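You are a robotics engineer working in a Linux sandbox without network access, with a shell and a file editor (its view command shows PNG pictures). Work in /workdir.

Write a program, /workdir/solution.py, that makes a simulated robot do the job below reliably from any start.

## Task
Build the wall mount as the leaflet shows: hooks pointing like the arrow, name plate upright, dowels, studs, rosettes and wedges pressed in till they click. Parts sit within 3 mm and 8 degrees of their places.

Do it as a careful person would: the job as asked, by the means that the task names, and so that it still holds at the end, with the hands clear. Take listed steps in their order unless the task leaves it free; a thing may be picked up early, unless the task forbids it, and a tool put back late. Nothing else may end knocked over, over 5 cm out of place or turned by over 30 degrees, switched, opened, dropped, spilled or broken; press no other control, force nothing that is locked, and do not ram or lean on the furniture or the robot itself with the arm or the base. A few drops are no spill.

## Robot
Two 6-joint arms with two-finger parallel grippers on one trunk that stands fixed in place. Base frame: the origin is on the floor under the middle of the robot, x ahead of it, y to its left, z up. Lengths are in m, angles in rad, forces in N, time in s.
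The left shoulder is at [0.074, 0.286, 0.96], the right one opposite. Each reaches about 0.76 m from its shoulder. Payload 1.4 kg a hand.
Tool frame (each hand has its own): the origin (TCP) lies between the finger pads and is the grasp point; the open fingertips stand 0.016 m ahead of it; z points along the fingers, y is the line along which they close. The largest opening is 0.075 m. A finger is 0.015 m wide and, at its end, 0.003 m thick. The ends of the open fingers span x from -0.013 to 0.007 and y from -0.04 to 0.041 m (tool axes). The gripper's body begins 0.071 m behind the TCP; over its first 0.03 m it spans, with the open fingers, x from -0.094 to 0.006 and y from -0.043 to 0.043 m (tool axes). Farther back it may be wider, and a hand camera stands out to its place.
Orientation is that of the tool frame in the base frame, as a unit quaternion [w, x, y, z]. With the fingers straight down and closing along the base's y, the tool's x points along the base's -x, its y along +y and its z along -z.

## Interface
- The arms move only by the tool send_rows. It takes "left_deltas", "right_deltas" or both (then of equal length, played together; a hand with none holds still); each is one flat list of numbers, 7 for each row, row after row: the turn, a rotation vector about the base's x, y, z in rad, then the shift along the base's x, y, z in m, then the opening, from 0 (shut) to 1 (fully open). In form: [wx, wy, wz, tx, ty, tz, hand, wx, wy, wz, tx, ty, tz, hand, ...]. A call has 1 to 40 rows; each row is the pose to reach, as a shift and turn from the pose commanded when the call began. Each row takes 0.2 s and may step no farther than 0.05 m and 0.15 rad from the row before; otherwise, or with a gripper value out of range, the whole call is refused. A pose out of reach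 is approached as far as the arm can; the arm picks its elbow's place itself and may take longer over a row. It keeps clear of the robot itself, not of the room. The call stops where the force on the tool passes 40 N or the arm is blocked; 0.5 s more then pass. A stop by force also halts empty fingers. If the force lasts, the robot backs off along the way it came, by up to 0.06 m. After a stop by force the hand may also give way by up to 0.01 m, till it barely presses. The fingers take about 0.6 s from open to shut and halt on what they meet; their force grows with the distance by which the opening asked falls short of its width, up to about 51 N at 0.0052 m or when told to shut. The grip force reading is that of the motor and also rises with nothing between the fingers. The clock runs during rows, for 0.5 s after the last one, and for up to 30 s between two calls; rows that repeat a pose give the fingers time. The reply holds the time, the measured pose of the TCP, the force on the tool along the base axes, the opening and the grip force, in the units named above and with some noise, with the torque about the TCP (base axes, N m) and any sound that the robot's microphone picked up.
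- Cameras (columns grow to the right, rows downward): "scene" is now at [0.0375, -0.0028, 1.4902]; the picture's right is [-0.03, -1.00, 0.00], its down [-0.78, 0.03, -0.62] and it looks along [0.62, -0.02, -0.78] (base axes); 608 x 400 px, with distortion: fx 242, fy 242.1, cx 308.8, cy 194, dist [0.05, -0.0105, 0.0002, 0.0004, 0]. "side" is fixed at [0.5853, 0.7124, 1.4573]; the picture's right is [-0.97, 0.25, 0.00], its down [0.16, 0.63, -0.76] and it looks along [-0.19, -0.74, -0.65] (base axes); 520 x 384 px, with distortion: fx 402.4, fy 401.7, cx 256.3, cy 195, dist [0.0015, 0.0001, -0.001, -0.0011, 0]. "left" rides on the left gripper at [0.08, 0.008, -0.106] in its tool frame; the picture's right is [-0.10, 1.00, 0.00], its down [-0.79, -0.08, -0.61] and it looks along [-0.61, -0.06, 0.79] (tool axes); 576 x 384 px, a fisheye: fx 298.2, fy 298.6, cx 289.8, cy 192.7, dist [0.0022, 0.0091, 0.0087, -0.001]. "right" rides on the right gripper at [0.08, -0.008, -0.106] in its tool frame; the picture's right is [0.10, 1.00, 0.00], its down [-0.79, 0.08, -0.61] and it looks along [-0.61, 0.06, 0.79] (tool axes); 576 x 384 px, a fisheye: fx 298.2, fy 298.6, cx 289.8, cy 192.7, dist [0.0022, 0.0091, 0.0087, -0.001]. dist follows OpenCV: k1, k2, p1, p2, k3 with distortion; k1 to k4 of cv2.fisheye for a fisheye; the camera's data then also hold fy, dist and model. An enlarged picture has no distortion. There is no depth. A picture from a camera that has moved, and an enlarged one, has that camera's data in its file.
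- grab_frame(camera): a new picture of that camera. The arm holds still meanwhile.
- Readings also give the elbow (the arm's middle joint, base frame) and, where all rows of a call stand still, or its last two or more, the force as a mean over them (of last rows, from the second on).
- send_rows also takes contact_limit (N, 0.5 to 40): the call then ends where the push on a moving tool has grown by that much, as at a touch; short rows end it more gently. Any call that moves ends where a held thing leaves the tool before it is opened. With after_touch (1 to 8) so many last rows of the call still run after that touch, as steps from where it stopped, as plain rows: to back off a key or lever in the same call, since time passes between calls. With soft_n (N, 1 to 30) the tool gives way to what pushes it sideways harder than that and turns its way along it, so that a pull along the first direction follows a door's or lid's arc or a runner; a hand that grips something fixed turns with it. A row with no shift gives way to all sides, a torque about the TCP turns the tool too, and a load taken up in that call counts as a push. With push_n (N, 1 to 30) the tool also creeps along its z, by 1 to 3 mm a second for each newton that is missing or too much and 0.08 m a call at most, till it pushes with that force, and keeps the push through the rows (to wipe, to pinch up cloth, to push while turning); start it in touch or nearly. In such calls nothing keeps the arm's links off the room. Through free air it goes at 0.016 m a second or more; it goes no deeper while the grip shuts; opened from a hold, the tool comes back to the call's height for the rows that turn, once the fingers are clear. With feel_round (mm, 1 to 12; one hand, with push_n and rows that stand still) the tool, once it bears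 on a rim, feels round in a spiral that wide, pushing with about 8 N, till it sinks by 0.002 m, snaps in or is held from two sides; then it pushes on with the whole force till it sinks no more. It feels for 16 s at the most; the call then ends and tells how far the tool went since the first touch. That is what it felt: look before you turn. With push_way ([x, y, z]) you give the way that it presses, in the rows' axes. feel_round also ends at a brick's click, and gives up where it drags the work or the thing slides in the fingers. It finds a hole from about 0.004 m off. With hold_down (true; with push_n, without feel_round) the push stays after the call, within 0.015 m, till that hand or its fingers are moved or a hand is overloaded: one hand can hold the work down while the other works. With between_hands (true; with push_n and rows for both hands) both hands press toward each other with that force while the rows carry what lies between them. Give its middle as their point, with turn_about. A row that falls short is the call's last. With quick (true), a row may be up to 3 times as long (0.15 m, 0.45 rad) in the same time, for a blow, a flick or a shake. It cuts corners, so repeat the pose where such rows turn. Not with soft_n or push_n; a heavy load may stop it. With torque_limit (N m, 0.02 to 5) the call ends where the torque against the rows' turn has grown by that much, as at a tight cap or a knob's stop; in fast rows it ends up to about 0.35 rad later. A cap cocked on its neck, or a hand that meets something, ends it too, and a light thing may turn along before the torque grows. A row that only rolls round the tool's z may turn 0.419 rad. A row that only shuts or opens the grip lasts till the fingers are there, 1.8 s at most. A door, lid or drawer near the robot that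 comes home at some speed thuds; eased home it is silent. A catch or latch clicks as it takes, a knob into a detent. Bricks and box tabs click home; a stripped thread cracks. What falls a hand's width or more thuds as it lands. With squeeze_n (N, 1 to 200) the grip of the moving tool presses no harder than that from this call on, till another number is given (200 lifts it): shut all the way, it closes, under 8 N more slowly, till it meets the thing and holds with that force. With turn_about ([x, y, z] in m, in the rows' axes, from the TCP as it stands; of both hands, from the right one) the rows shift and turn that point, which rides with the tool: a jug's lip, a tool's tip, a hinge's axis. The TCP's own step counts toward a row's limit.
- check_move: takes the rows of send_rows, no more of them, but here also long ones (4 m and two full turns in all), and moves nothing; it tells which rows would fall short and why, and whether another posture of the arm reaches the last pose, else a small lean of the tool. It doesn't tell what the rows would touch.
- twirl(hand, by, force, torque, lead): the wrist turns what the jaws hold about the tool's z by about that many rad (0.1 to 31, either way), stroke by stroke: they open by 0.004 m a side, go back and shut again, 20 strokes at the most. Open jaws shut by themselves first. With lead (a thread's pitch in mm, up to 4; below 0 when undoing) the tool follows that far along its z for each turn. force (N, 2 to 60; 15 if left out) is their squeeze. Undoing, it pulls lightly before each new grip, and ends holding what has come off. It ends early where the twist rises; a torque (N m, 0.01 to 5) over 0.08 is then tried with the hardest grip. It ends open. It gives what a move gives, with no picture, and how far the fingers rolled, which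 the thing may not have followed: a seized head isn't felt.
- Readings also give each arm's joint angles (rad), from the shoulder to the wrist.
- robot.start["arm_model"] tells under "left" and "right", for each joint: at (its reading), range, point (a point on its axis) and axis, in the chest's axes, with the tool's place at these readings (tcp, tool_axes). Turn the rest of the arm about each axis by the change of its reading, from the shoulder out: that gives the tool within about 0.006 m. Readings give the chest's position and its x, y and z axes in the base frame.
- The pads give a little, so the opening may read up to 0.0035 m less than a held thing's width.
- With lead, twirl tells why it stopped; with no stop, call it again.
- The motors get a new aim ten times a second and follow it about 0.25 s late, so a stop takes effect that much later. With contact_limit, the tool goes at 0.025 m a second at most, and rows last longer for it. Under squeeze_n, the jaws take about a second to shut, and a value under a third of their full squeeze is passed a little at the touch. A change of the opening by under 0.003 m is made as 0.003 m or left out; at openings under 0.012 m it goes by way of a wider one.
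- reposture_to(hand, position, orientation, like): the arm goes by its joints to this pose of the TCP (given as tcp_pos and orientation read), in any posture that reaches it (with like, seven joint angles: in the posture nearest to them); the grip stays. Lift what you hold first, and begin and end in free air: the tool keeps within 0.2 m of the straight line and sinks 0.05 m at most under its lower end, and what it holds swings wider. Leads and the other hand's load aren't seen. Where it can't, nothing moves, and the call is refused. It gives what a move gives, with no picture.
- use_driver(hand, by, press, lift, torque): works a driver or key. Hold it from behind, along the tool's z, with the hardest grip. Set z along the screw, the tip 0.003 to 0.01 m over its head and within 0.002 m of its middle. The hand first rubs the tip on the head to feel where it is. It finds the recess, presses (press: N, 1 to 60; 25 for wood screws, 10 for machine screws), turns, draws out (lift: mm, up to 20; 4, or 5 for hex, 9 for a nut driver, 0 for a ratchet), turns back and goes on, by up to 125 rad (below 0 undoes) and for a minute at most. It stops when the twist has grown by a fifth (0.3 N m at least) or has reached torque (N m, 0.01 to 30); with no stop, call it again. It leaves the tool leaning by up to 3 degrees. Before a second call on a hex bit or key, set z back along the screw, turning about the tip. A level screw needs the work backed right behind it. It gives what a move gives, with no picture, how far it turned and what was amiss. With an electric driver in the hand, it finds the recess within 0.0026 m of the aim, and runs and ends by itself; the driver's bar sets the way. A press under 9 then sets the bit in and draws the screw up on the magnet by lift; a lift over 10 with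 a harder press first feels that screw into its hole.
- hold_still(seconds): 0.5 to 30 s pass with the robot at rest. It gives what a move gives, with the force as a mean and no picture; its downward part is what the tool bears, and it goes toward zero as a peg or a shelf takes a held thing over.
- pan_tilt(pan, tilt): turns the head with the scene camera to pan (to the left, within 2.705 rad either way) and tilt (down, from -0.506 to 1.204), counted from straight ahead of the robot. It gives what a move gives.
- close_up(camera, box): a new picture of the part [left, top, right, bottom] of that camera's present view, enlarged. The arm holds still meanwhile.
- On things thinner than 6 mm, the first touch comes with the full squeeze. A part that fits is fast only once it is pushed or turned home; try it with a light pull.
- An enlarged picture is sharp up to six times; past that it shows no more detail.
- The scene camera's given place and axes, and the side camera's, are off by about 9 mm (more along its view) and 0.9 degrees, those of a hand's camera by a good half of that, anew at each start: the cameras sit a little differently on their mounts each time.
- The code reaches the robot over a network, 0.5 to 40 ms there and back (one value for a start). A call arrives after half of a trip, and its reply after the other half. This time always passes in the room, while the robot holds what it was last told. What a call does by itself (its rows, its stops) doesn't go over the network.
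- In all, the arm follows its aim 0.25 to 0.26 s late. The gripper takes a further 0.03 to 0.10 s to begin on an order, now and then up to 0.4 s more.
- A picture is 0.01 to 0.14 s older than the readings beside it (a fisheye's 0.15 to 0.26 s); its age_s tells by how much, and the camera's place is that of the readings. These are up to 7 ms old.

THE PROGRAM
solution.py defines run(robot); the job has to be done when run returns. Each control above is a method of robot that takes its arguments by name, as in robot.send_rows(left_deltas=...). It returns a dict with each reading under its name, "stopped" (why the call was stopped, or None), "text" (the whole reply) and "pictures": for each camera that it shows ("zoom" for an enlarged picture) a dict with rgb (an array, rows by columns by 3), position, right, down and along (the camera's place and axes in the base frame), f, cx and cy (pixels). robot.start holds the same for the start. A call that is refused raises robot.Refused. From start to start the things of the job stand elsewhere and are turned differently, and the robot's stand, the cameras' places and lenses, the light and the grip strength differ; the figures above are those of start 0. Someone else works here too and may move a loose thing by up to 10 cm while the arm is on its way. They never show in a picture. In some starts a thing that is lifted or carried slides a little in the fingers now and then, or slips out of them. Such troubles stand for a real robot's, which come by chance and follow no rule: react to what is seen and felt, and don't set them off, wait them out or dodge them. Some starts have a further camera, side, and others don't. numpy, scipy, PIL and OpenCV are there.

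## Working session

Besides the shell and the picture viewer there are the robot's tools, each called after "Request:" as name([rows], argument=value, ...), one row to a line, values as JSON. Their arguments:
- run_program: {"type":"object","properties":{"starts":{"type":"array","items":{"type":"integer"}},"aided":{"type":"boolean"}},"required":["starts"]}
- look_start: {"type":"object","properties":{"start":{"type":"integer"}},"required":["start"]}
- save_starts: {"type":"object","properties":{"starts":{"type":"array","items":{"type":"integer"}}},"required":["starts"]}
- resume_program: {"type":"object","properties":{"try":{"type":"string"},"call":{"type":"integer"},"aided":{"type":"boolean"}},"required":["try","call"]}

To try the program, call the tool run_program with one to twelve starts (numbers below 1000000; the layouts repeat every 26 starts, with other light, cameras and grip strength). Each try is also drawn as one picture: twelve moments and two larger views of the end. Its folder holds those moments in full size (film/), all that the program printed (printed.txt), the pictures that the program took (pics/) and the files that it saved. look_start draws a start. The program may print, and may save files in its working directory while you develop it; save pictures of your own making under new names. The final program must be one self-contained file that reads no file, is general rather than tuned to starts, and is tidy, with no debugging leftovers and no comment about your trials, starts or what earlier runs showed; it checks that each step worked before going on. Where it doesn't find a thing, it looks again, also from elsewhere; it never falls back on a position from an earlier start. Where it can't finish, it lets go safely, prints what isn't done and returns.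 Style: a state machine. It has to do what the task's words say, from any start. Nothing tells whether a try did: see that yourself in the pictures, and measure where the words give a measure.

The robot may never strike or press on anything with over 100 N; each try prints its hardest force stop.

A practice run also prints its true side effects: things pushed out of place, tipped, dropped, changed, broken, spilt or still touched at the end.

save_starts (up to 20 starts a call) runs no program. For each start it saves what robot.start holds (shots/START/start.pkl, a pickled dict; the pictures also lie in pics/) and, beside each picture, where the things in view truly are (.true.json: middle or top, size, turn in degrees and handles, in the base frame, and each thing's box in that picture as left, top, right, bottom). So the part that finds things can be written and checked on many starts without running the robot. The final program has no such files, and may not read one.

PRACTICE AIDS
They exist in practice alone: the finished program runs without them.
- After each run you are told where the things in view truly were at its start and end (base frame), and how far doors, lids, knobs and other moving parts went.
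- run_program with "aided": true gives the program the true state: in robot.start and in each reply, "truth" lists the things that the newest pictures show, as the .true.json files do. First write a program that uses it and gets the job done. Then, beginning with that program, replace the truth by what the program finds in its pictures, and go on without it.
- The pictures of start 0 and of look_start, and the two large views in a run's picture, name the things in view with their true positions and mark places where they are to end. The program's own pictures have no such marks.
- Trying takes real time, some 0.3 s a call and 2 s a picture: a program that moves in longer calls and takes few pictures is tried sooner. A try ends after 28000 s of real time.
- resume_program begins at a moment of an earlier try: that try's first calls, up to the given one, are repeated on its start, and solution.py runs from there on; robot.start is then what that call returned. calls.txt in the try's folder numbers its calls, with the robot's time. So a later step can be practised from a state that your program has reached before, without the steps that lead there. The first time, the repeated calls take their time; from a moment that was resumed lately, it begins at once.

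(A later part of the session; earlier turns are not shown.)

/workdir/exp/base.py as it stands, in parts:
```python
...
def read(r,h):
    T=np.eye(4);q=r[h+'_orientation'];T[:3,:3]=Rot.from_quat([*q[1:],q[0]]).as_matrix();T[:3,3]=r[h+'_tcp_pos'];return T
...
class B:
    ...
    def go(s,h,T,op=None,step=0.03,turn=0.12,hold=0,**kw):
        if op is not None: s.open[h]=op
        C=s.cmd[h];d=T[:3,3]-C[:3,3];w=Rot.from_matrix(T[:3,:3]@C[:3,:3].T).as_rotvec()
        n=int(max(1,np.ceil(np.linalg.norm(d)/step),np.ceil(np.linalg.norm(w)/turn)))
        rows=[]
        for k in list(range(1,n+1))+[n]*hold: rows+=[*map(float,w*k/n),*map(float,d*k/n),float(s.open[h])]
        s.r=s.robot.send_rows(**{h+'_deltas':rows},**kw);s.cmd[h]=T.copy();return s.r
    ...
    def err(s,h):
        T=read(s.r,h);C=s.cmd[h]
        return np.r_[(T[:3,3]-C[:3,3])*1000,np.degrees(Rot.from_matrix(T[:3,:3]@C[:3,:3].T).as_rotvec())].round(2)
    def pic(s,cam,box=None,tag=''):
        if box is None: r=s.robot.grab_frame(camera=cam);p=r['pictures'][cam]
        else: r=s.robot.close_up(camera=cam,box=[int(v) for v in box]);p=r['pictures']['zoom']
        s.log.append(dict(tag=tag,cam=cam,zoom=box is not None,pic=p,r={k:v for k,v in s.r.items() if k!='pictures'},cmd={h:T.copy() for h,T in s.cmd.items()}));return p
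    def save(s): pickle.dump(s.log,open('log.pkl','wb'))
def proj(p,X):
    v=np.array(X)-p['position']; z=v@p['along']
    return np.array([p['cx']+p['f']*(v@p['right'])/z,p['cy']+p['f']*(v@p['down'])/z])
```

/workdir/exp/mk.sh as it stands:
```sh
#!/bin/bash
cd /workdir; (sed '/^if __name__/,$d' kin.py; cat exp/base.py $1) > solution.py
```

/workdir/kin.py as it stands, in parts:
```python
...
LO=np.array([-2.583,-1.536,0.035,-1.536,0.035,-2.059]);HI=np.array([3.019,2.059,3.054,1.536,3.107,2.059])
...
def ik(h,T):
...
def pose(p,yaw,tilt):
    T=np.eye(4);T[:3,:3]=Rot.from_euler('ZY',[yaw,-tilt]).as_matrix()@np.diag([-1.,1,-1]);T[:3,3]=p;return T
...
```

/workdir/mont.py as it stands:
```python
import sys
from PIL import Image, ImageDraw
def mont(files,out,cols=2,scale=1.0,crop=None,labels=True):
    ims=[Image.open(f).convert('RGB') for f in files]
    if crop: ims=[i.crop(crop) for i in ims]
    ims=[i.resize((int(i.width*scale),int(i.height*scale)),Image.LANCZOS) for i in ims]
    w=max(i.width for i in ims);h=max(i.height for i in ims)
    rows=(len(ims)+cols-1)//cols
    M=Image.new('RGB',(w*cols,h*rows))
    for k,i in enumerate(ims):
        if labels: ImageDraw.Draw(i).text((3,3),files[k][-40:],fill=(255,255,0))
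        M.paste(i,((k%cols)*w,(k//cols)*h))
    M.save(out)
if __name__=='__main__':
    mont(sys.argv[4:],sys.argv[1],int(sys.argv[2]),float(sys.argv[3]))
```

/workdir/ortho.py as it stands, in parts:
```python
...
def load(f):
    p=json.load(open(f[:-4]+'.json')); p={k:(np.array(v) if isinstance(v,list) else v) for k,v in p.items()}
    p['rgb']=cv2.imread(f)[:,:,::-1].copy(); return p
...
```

```bash
cd /workdir; cat > /tmp/g.py <<'E'
import sys; sys.path.insert(0,'/workdir')
from kin import *
import pickle,cv2
exec(open('/workdir/exp/base.py').read())
L=[l for l in pickle.load(open('/workdir/runs/005_start11/log.pkl','rb')) if l['tag']=='grip']
ims=[]
for k,l in enumerate(L):
    p=l['pic'];T=read(l['r'],'left');ax=0 if k<2 else 1
    res=.0005
    Z,A=np.meshgrid(np.arange(-.24,.04,res),np.arange(-.13,.14,res) if ax==0 else np.arange(-.1,.1,res),indexing='ij')
    P=np.zeros(Z.shape+(3,));P[...,2]=Z;P[...,ax]=A
    v=P@T[:3,:3].T+T[:3,3]-p['position'];d=v@p['along']
    im=cv2.remap(p['rgb'],(p['cx']+p['f']*(v@p['right'])/d).astype('f4'),(p['cy']+p['f']*(v@p['down'])/d).astype('f4'),cv2.INTER_CUBIC)
    im=(255*(im/255.)**.55).astype('u1')
    for z in np.arange(-.24,.04,.02):
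        for a in np.arange(-.12,.14,.02):
            c=(int((a-A[0,0])/res),int((z+.24)/res));cv2.circle(im,c,3 if abs(z)+abs(a)<1e-6 else 1,(255,0,0),-1)
    ims.append(im)
W=[np.hstack([ims[0],ims[2],ims[4]]),np.hstack([ims[1],ims[3],ims[5]])]
cv2.imwrite('/workdir/v/a.png',np.vstack(W)[:,:,::-1])
E
python3 /tmp/g.py; d=runs/005_start11/pics; ls $d | grep png | tail -7;  python3 mont.py v/b.png 3 0.9 $(ls $d/*png | tail -6)
```

```text
024_zoom.png
027_left.png
029_left.png
032_left.png
034_left.png
036_left.png
037_zoom.png
```

View /workdir/v/a.png

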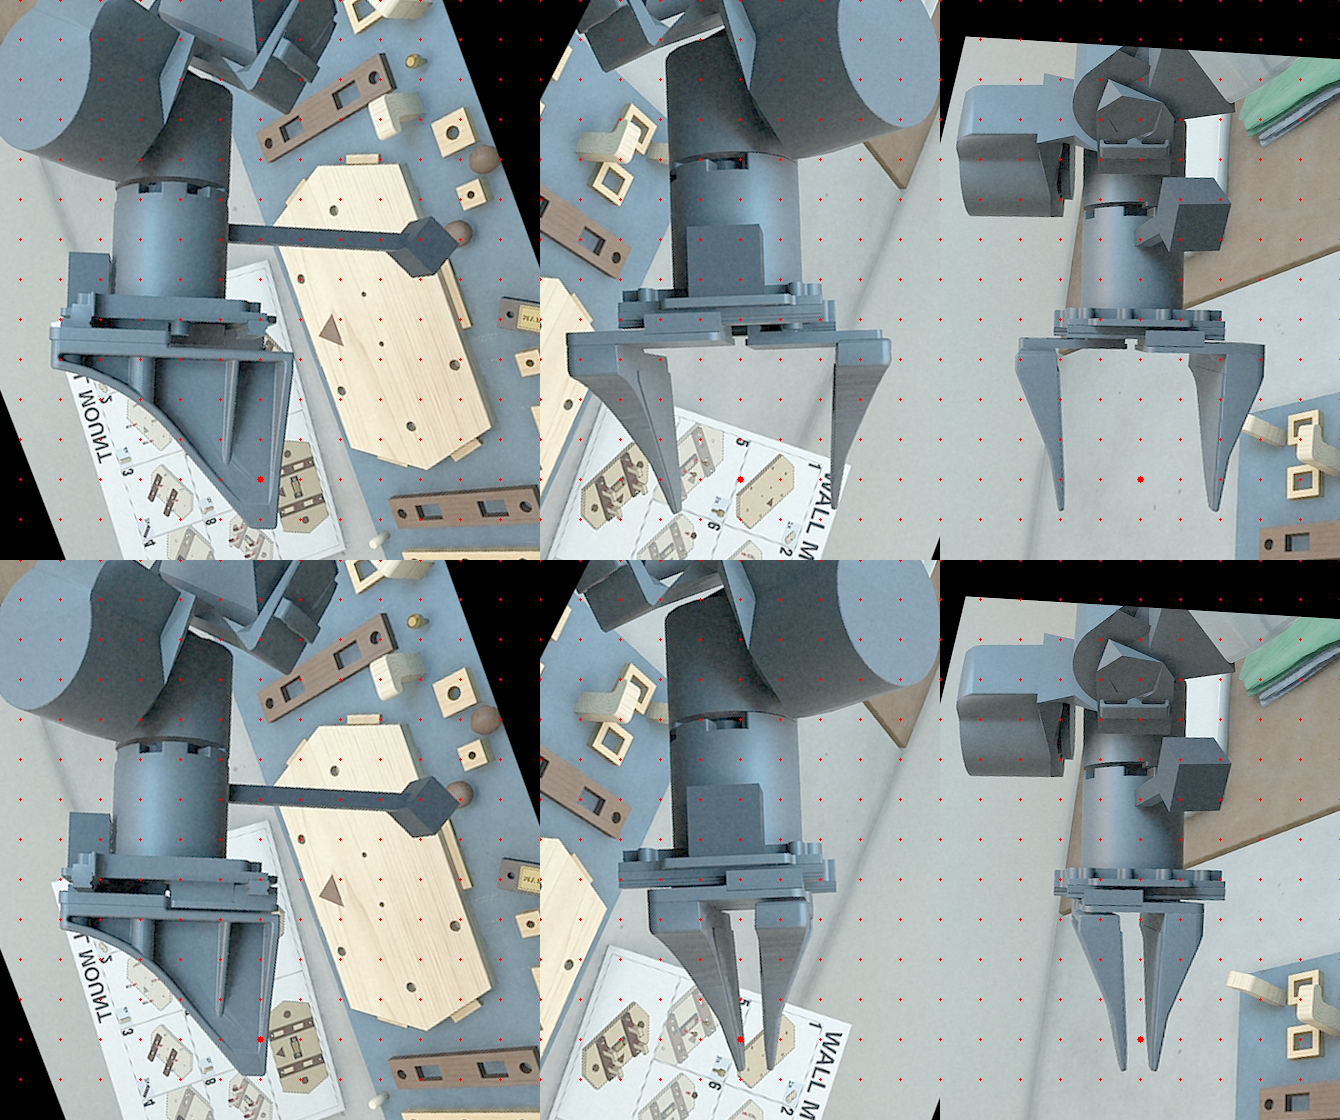

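View /workdir/v/b.png

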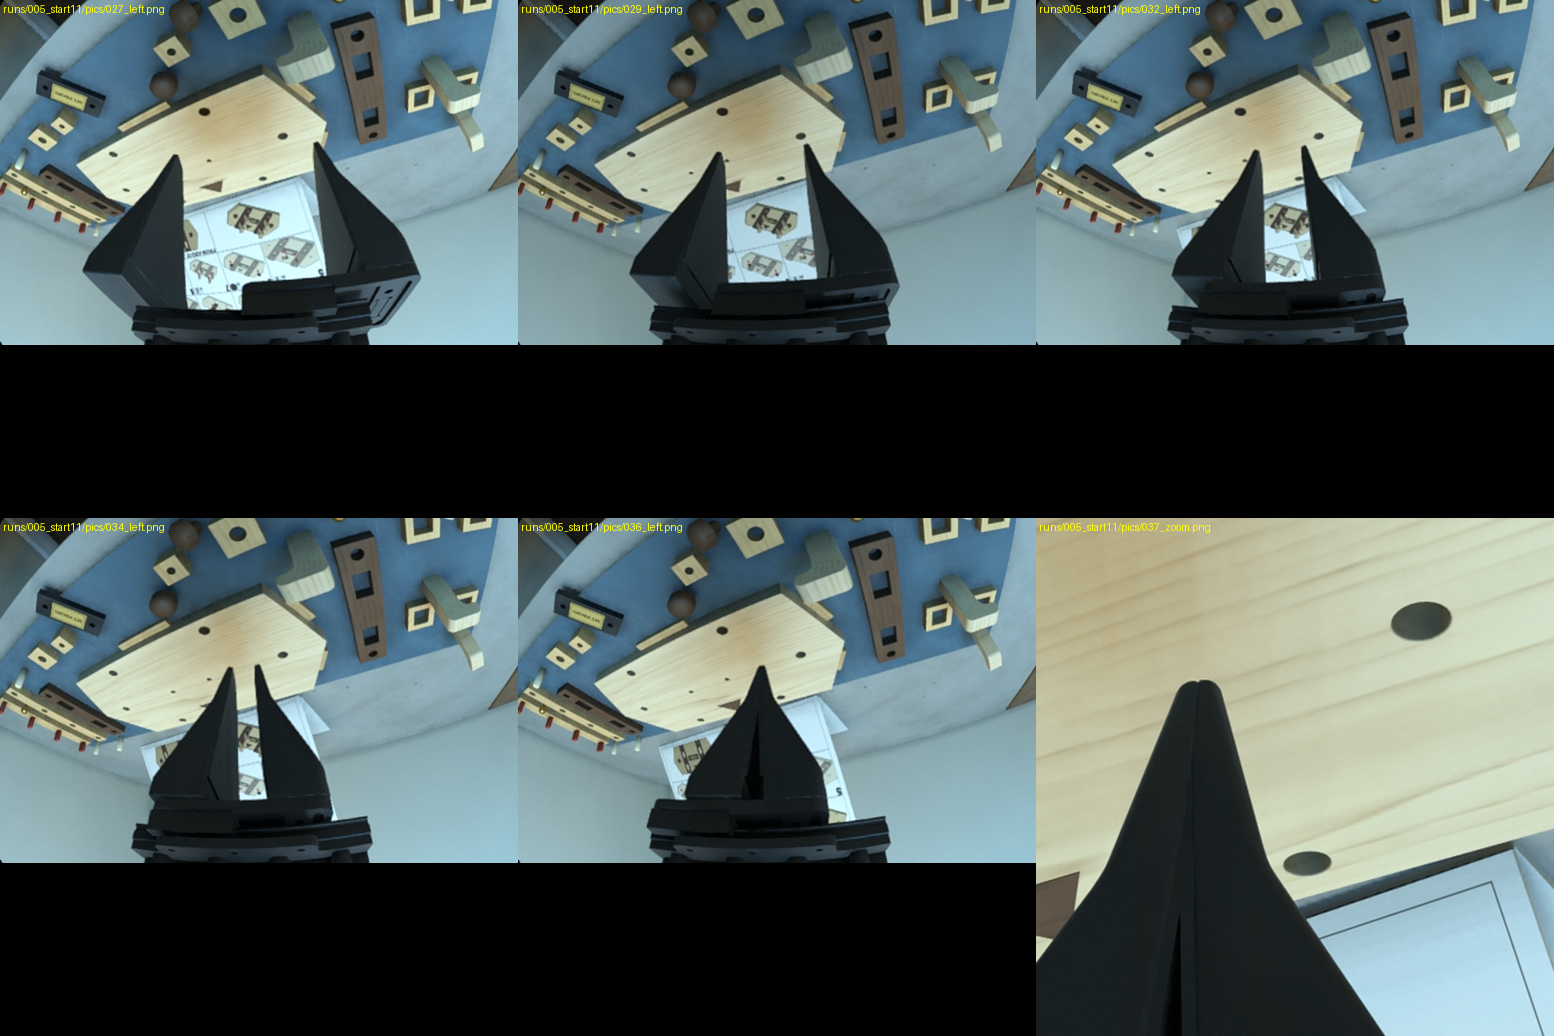

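```bash
cd /workdir
cat > exp/e2.py <<'E'
def run(robot):
    b=B(robot);rng=np.random.default_rng(1)
    t={x['name']:x for x in robot.start['truth']} if isinstance(robot.start.get('truth'),list) else None
    b.go('right',pose([.22,-.5,1.02],0,0));b.go('left',pose([.22,.5,1.02],0,0))
    p=b.pic('scene',tag='scene')
    for y0,y1 in((0.42,0.12),(0.15,-0.25),(-0.2,-0.5)):
        c=np.array([proj(p,[x,y,0.75]) for x in(0.3,0.68) for y in (y0,y1)]);b.pic('scene',[*c.min(0),*c.max(0)],'sz')
    for h,s in(('left',1),('right',-1)):
        P=[]
        while len(P)<22:
            p=rng.uniform([.36,-.2,.87],[.55,.38,.97]);p[1]=p[1]*s-.05
            az=np.arctan2(p[1]-.3*s,p[0]-.06);yaw=az+rng.uniform(-1.7,1.7);tilt=rng.uniform(-.3,.7)
            T=pose(p,yaw,tilt);q,m=ik(h,T)
            if q is None or m<.005 or (q<LO+.1).any() or (q>HI-.1).any(): continue
            if (T@[.087,0,-.115,1])[2]<.87 or (T@[.087,0,-.115,1])[0]>.55: continue
            P.append((q[5],T))
        P.sort(key=lambda a:a[0])
        b.go(h,pose([.35,.3*s,.97],0,0))
        for _,T in P:
            U=b.cmd[h].copy();U[2,3]=max(U[2,3],.93);
            b.go(h,T,hold=1);b.pic(h,tag='cal');print(h,b.err(h),b.r['stopped'])
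        T=pose([.52,-.05+.075*s,.84],-.4*s,.45);U=T.copy();U[2,3]=.93;b.go(h,U);b.go(h,T)
        for d in([0,0,0],[1,0,0],[1,0,0],[1,0,0],[-1,0,0],[-1,0,0],[-1,0,0],[0,2,0],[0,1,0],[0,-1,0],[0,-1,0],[0,-1,0],[0,0,-10],[0,0,-1],[0,0,1],[0,0,10]):
            T=T.copy();T[:3,3]+=np.array(d)/1000;b.go(h,T,hold=1);b.pic(h,tag='small');print(h,d,b.err(h))
        for op in(1,0.5,0):
            b.go(h,T,op=op,hold=3);b.pic(h,[190,115,390,248],'fing')
        b.go(h,U,op=1)
        b.go(h,pose([.3,.3*s,1.0],0,0));b.go(h,pose([.22,.5*s,1.02],0,0))
    b.save()
E
exp/mk.sh exp/e2.py
```

```text
(no output)
```

Request:
run_program(starts=[11,19])

```text
start 11: the program ran to its end; ended at 172 s after 182 calls; force stops 0; side effects: none; picture: runs/006_start11/film.png
truly, at the start (base frame, m): walnut batten middle [0.518, 0.193, 0.758], turned -90.0 degrees; pine hook middle [0.415, 0.14, 0.786], turned -178.0 degrees; pine hook middle [0.509, 0.286, 0.786], turned 5.0 degrees; walnut batten middle [0.518, -0.297, 0.758], turned -90.0 degrees; pine hook middle [0.603, 0.328, 0.786], turned -70.0 degrees; pine hook middle [0.377, 0.243, 0.786], turned -22.0 degrees; name plate middle [0.36, -0.104, 0.755], turned -154.0 degrees; maple dowel middle [0.34, -0.387, 0.768], turned -166.0 degrees; maple dowel middle [0.378, -0.283, 0.768], turned -44.0 degrees; maple dowel middle [0.634, -0.413, 0.768], turned -27.0 degrees; maple dowel middle [0.642, -0.329, 0.768], turned 5.0 degrees; red wedge middle [0.393, -0.43, 0.769], turned -90.0 degrees; red wedge middle [0.463, -0.43, 0.769], turned -90.0 degrees; red wedge middle [0.533, -0.43, 0.769], turned -90.0 degrees; red wedge middle [0.603, -0.43, 0.769], turned -90.0 degrees; brass stud middle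 [0.388, 0.183, 0.766], turned 153.0 degrees
truly, at the end (base frame, m): walnut batten middle [0.518, 0.193, 0.758], turned -90.0 degrees; pine hook middle [0.415, 0.14, 0.786], turned -178.0 degrees; pine hook middle [0.509, 0.286, 0.786], turned 5.0 degrees; walnut batten middle [0.518, -0.297, 0.758], turned -90.0 degrees; pine hook middle [0.603, 0.328, 0.786], turned -70.0 degrees; pine hook middle [0.377, 0.243, 0.786], turned -22.0 degrees; name plate middle [0.36, -0.104, 0.755], turned -154.0 degrees; maple dowel middle [0.34, -0.387, 0.768], turned -166.0 degrees; maple dowel middle [0.378, -0.283, 0.768], turned -44.0 degrees; maple dowel middle [0.634, -0.413, 0.768], turned -27.0 degrees; maple dowel middle [0.642, -0.329, 0.768], turned 5.0 degrees; red wedge middle [0.393, -0.43, 0.769], turned -90.0 degrees; red wedge middle [0.463, -0.43, 0.769], turned -90.0 degrees; red wedge middle [0.533, -0.43, 0.769], turned -90.0 degrees; red wedge middle [0.603, -0.43, 0.769], turned -90.0 degrees; brass stud middle [0.388, 0.183, 0.766], turned 153.0 degrees
07  0.23]
left [-1, 0, 0] [-0.2   0.9  -1.1   0.25  0.15  0.25]
left [0, 2, 0] [-0.2   0.9  -1.6   0.23  0.16  0.36]
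left [0, 1, 0] [-0.3   0.9  -0.9   0.23  0.16  0.36]
left [0, -1, 0] [-0.3   0.9  -0.4   0.23  0.04  0.25]
left [0, -1, 0] [ 0.1   0.8   0.6   0.1  -0.04  0.23]
left [0, -1, 0] [ 0.3   0.6   0.8  -0.01 -0.16  0.08]
left [0, 0, -10] [ 0.2   1.1   1.5   0.1  -0.04  0.23]
left [0, 0, -1] [-0.1   0.9   1.5   0.15  0.06  0.12]
left [0, 0, 1] [-0.3   1.3   0.3   0.23  0.04  0.25]
left [0, 0, 10] [ 0.    1.   -1.4   0.17  0.17  0.11]
right [-0.66 -1.21  0.4  -0.26  0.   -0.28] None
right [ 0.18  0.14 -0.34  0.08 -0.19  0.15] None
right [-0.11 -0.4   0.88 -0.31 -0.05  0.13] None
right [-0.65 -1.65 -0.08 -0.16  0.07 -0.01] None
right [ 0.9   0.68 -0.64  0.23 -0.07  0.25] None
right [-1.32 -0.07  1.13 -0.22 -0.27  0.14] None
right [ 0.95 -0.14  0.62 -0.25 -0.33  0.25] None
right [-0.31 -0.06 -0.33  0.11 -0.17  0.09] None
right [ 0.06  0.75 -0.26  0.16  0.03  0.45] None
right [ 0.54 -0.02 -0.74 -0.16  0.23  0.28] None
right [ 0.31 -0.09 -0.77  0.13 -0.19  0.14] None
right [-0.32  0.09 -0.09 -0.01  0.18  0.08] None
right [-0.99 -0.04  0.28 -0.23  0.02  0.27] None
right [-0.46  1.06 -0.17  0.52  0.25  0.17] None
right [ 0.76  0.99  0.56  0.17 -0.3   0.2 ] None
right [-0.26  0.61 -0.02  0.1  -0.09  0.24] None
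right [ 0.34  0.09 -0.33 -0.04 -0.12  0.01] None
right [-0.09  0.63 -1.17  0.18  0.1   0.38] None
right [-0.32  0.54  0.29  0.11 -0.08  0.19] None
right [ 0.21 -0.25  0.67 -0.07 -0.23 -0.01] None
right [-1.    0.21  0.45 -0.11  0.23 -0.11] None
right [ 0.38  1.12  0.43  0.39 -0.05  0.26] None
right [0, 0, 0] [-0.8  -0.8   0.7  -0.34 -0.09 -0.17]
right [1, 0, 0] [-1.3  -0.9  -0.2  -0.34 -0.09 -0.17]
right [1, 0, 0] [-0.7  -0.8   0.3  -0.32 -0.23 -0.15]
right [1, 0, 0] [ 0.6  -0.2   1.2  -0.29 -0.34 -0.16]
right [-1, 0, 0] [ 0.   -0.5  -0.1  -0.34 -0.09 -0.17]
right [-1, 0, 0] [ 0.3   0.1  -0.3  -0.37  0.02 -0.17]
right [-1, 0, 0] [-1.2  -0.6  -1.3  -0.41  0.12 -0.05]
right [0, 2, 0] [-0.4  -0.6  -0.4  -0.39 -0.13  0.07]
right [0, 1, 0] [ 0.5  -0.3   0.2  -0.26 -0.21  0.09]
right [0, -1, 0] [ 0.4   0.2  -0.2  -0.28 -0.1   0.09]
right [0, -1, 0] [-0.4  -0.4  -1.   -0.28  0.03 -0.03]
right [0, -1, 0] [-0.4   0.6  -1.   -0.28  0.03 -0.03]
right [0, 0, -10] [-0.6   0.    1.4  -0.25 -0.1  -0.01]
right [0, 0, -1] [-0.4  -0.3   1.9  -0.23 -0.09 -0.12]
right [0, 0, 1] [-0.4  -0.3   0.8  -0.23 -0.09 -0.12]
right [0, 0, 10] [-0.2   0.1  -0.9  -0.28  0.01 -0.01]

start 19: the program ran to its end; ended at 170 s after 182 calls; force stops 0; side effects: none; picture: runs/006_start19/film.png
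truly, at the start (base frame, m): walnut batten middle [0.518, 0.243, 0.758], turned -90.0 degrees; pine hook middle [0.417, 0.416, 0.786], turned -94.0 degrees; pine hook middle [0.383, 0.204, 0.786], turned 19.0 degrees; walnut batten middle [0.518, -0.247, 0.758], turned -90.0 degrees; pine hook middle [0.606, 0.382, 0.786], turned -145.0 degrees; pine hook middle [0.39, 0.263, 0.786], turned 69.0 degrees; name plate middle [0.342, -0.014, 0.755], turned -96.0 degrees; maple dowel middle [0.402, -0.105, 0.768], turned 152.0 degrees; maple dowel middle [0.483, -0.344, 0.768], turned 104.0 degrees; maple dowel middle [0.385, -0.21, 0.768], turned 70.0 degrees; maple dowel middle [0.68, -0.302, 0.757], turned 133.0 degrees; red wedge middle [0.393, -0.38, 0.769], turned -90.0 degrees; red wedge middle [0.463, -0.38, 0.769], turned -90.0 degrees; red wedge middle [0.533, -0.38, 0.769], turned -90.0 degrees; red wedge middle [0.603, -0.38, 0.769], turned -90.0 degrees; brass stud middle [0.42, 0.129, 0.766], turned -100.0 degrees
truly, at the end (base frame, m): walnut batten middle [0.518, 0.243, 0.758], turned -90.0 degrees; pine hook middle [0.417, 0.416, 0.786], turned -94.0 degrees; pine hook middle [0.383, 0.204, 0.786], turned 19.0 degrees; walnut batten middle [0.518, -0.247, 0.758], turned -90.0 degrees; pine hook middle [0.606, 0.382, 0.786], turned -145.0 degrees; pine hook middle [0.39, 0.263, 0.786], turned 69.0 degrees; name plate middle [0.342, -0.014, 0.755], turned -96.0 degrees; maple dowel middle [0.402, -0.105, 0.768], turned 152.0 degrees; maple dowel middle [0.483, -0.344, 0.768], turned 104.0 degrees; maple dowel middle [0.385, -0.21, 0.768], turned 70.0 degrees; maple dowel middle [0.68, -0.302, 0.757], turned 133.0 degrees; red wedge middle [0.393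, -0.38, 0.769], turned -90.0 degrees; red wedge middle [0.463, -0.38, 0.769], turned -90.0 degrees; red wedge middle [0.533, -0.38, 0.769], turned -90.0 degrees; red wedge middle [0.603, -0.38, 0.769], turned -90.0 degrees; brass stud middle [0.42, 0.129, 0.766], turned -100.0 degrees
31  0.03 -0.08]
left [-1, 0, 0] [ 0.    0.7  -1.1   0.31  0.03 -0.08]
left [0, 2, 0] [-0.5   0.5  -1.8   0.3   0.14  0.03]
left [0, 1, 0] [ 0.    0.5  -1.7   0.28  0.03  0.03]
left [0, -1, 0] [-0.3   0.8  -1.8   0.33  0.14 -0.08]
left [0, -1, 0] [ 0.7   0.2  -0.1   0.26 -0.21 -0.09]
left [0, -1, 0] [ 1.2   0.    0.7   0.17 -0.2  -0.22]
left [0, 0, -10] [ 0.9   0.5   1.5   0.28 -0.1  -0.09]
left [0, 0, -1] [ 0.6   0.3   0.9   0.19 -0.09 -0.23]
left [0, 0, 1] [ 0.5  -0.4   0.    0.19 -0.09 -0.23]
left [0, 0, 10] [ 0.2 -0.1 -1.9  0.3  0.  -0.1]
right [-0.66 -0.91 -0.1  -0.08 -0.13 -0.38] None
right [ 1.18 -0.16 -0.54 -0.09 -0.17  0.06] None
right [-0.21 -1.3   0.18 -0.11 -0.34 -0.05] None
right [-0.65 -0.35  0.42 -0.29 -0.05  0.21] None
right [ 2.2   0.78 -1.24  0.19 -0.22  0.37] None
right [-0.62  2.13  0.33 -0.22 -0.24 -0.01] None
right [ 0.95  0.66  0.42 -0.26 -0.49  0.21] None
right [-0.81  0.04  0.47  0.25 -0.36  0.21] None
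right [ 1.66  1.05  0.54  0.38 -0.38  0.14] None
right [ 0.14 -0.92 -1.14 -0.36  0.07  0.15] None
right [-0.89  1.91  0.63  0.26 -0.29  0.28] None
right [ 1.08 -0.31 -0.59  0.12  0.41  0.34] None
right [-0.89 -1.04  0.88 -0.27 -0.1   0.41] None
right [-0.36  1.56  0.53  0.12 -0.08  0.07] None
right [-0.44  1.79  0.56 -0.   -0.02  0.07] None
right [ 0.24 -0.99 -0.12  0.15 -0.15 -0.11] None
right [ 0.34 -0.81 -2.03 -0.08 -0.23  0.12] None
right [ 0.21  0.03 -0.57  0.19  0.1   0.28] None
right [-0.32  0.74  1.49  0.21 -0.11  0.21] None
right [ 0.41 -0.95  1.67 -0.15 -0.31 -0.02] None
right [ 0.4  -0.09 -1.55 -0.03 -0.26 -0.01] None
right [ 0.88  0.72  1.13  0.15 -0.14  0.13] None
right [0, 0, 0] [-0.3   0.9  -0.1  -0.12 -0.3   0.11]
right [1, 0, 0] [ 0.3   1.1   0.1  -0.08 -0.41 -0.01]
right [1, 0, 0] [ 1.1   1.    0.2  -0.06 -0.52 -0.01]
right [1, 0, 0] [ 0.9   0.6   0.3  -0.03 -0.51 -0.12]
right [-1, 0, 0] [ 1.7   0.8   0.2  -0.03 -0.51 -0.12]
right [-1, 0, 0] [ 0.4   0.3  -1.   -0.23 -0.21 -0.02]
right [-1, 0, 0] [ 0.1  -0.1  -1.1  -0.25 -0.1  -0.01]
right [0, 2, 0] [ 0.   -0.4  -1.4  -0.28 -0.1   0.09]
right [0, 1, 0] [ 0.3  -0.2  -0.2  -0.15 -0.31  0.22]
right [0, -1, 0] [ 0.3   0.8  -0.3  -0.15 -0.31  0.22]
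right [0, -1, 0] [ 0.4   0.8  -0.4  -0.26 -0.21  0.09]
right [0, -1, 0] [ 0.4   0.3  -0.5  -0.23 -0.21 -0.02]
right [0, 0, -10] [ 0.2   0.2   1.2  -0.23 -0.21 -0.02]
right [0, 0, -1] [ 0.1   0.3   1.   -0.21 -0.32 -0.03]
right [0, 0, 1] [ 0.2   0.3   0.3  -0.21 -0.32 -0.03]
right [0, 0, 10] [-0.3  -0.6  -0.8  -0.23 -0.21 -0.02]
```

```bash
cd /workdir; d=$(ls -d runs/* | tail -1); echo $d; sed -n 18,40p $d/printed.txt | cut -c1-200
```

```text
runs/006_start19
left [ 0.85 -0.01 -1.51 -0.21  0.11  0.03] None
left [ 1.01 -0.43 -0.53  0.   -0.27 -0.08] None
left [-0.85  0.23  0.98 -0.03  0.02 -0.1 ] None
left [ 0.36  1.67  0.47  0.16 -0.05 -0.31] None
left [ 0.16 -0.14  0.2  -0.09  0.2  -0.14] None
left [0, 0, 0] [ 0.5   0.9   0.6   0.12 -0.07  0.1 ]
left [1, 0, 0] [ 0.5   0.6   0.2   0.12 -0.07  0.1 ]
left [1, 0, 0] [ 1.   -0.3   0.3   0.1  -0.18  0.1 ]
left [1, 0, 0] [ 1.  -0.2  1.2  0.1 -0.3 -0. ]
left [-1, 0, 0] [ 0.4   0.6  -0.8   0.28  0.03  0.03]
left [-1, 0, 0] [-0.1   0.9  -2.    0.31  0.03 -0.08]
left [-1, 0, 0] [ 0.    0.7  -1.1   0.31  0.03 -0.08]
left [0, 2, 0] [-0.5   0.5  -1.8   0.3   0.14  0.03]
left [0, 1, 0] [ 0.    0.5  -1.7   0.28  0.03  0.03]
left [0, -1, 0] [-0.3   0.8  -1.8   0.33  0.14 -0.08]
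left [0, -1, 0] [ 0.7   0.2  -0.1   0.26 -0.21 -0.09]
left [0, -1, 0] [ 1.2   0.    0.7   0.17 -0.2  -0.22]
left [0, 0, -10] [ 0.9   0.5   1.5   0.28 -0.1  -0.09]
left [0, 0, -1] [ 0.6   0.3   0.9   0.19 -0.09 -0.23]
left [0, 0, 1] [ 0.5  -0.4   0.    0.19 -0.09 -0.23]
left [0, 0, 10] [ 0.2 -0.1 -1.9  0.3  0.  -0.1]
right [-0.66 -0.91 -0.1  -0.08 -0.13 -0.38] None
right [ 1.18 -0.16 -0.54 -0.09 -0.17  0.06] None
```

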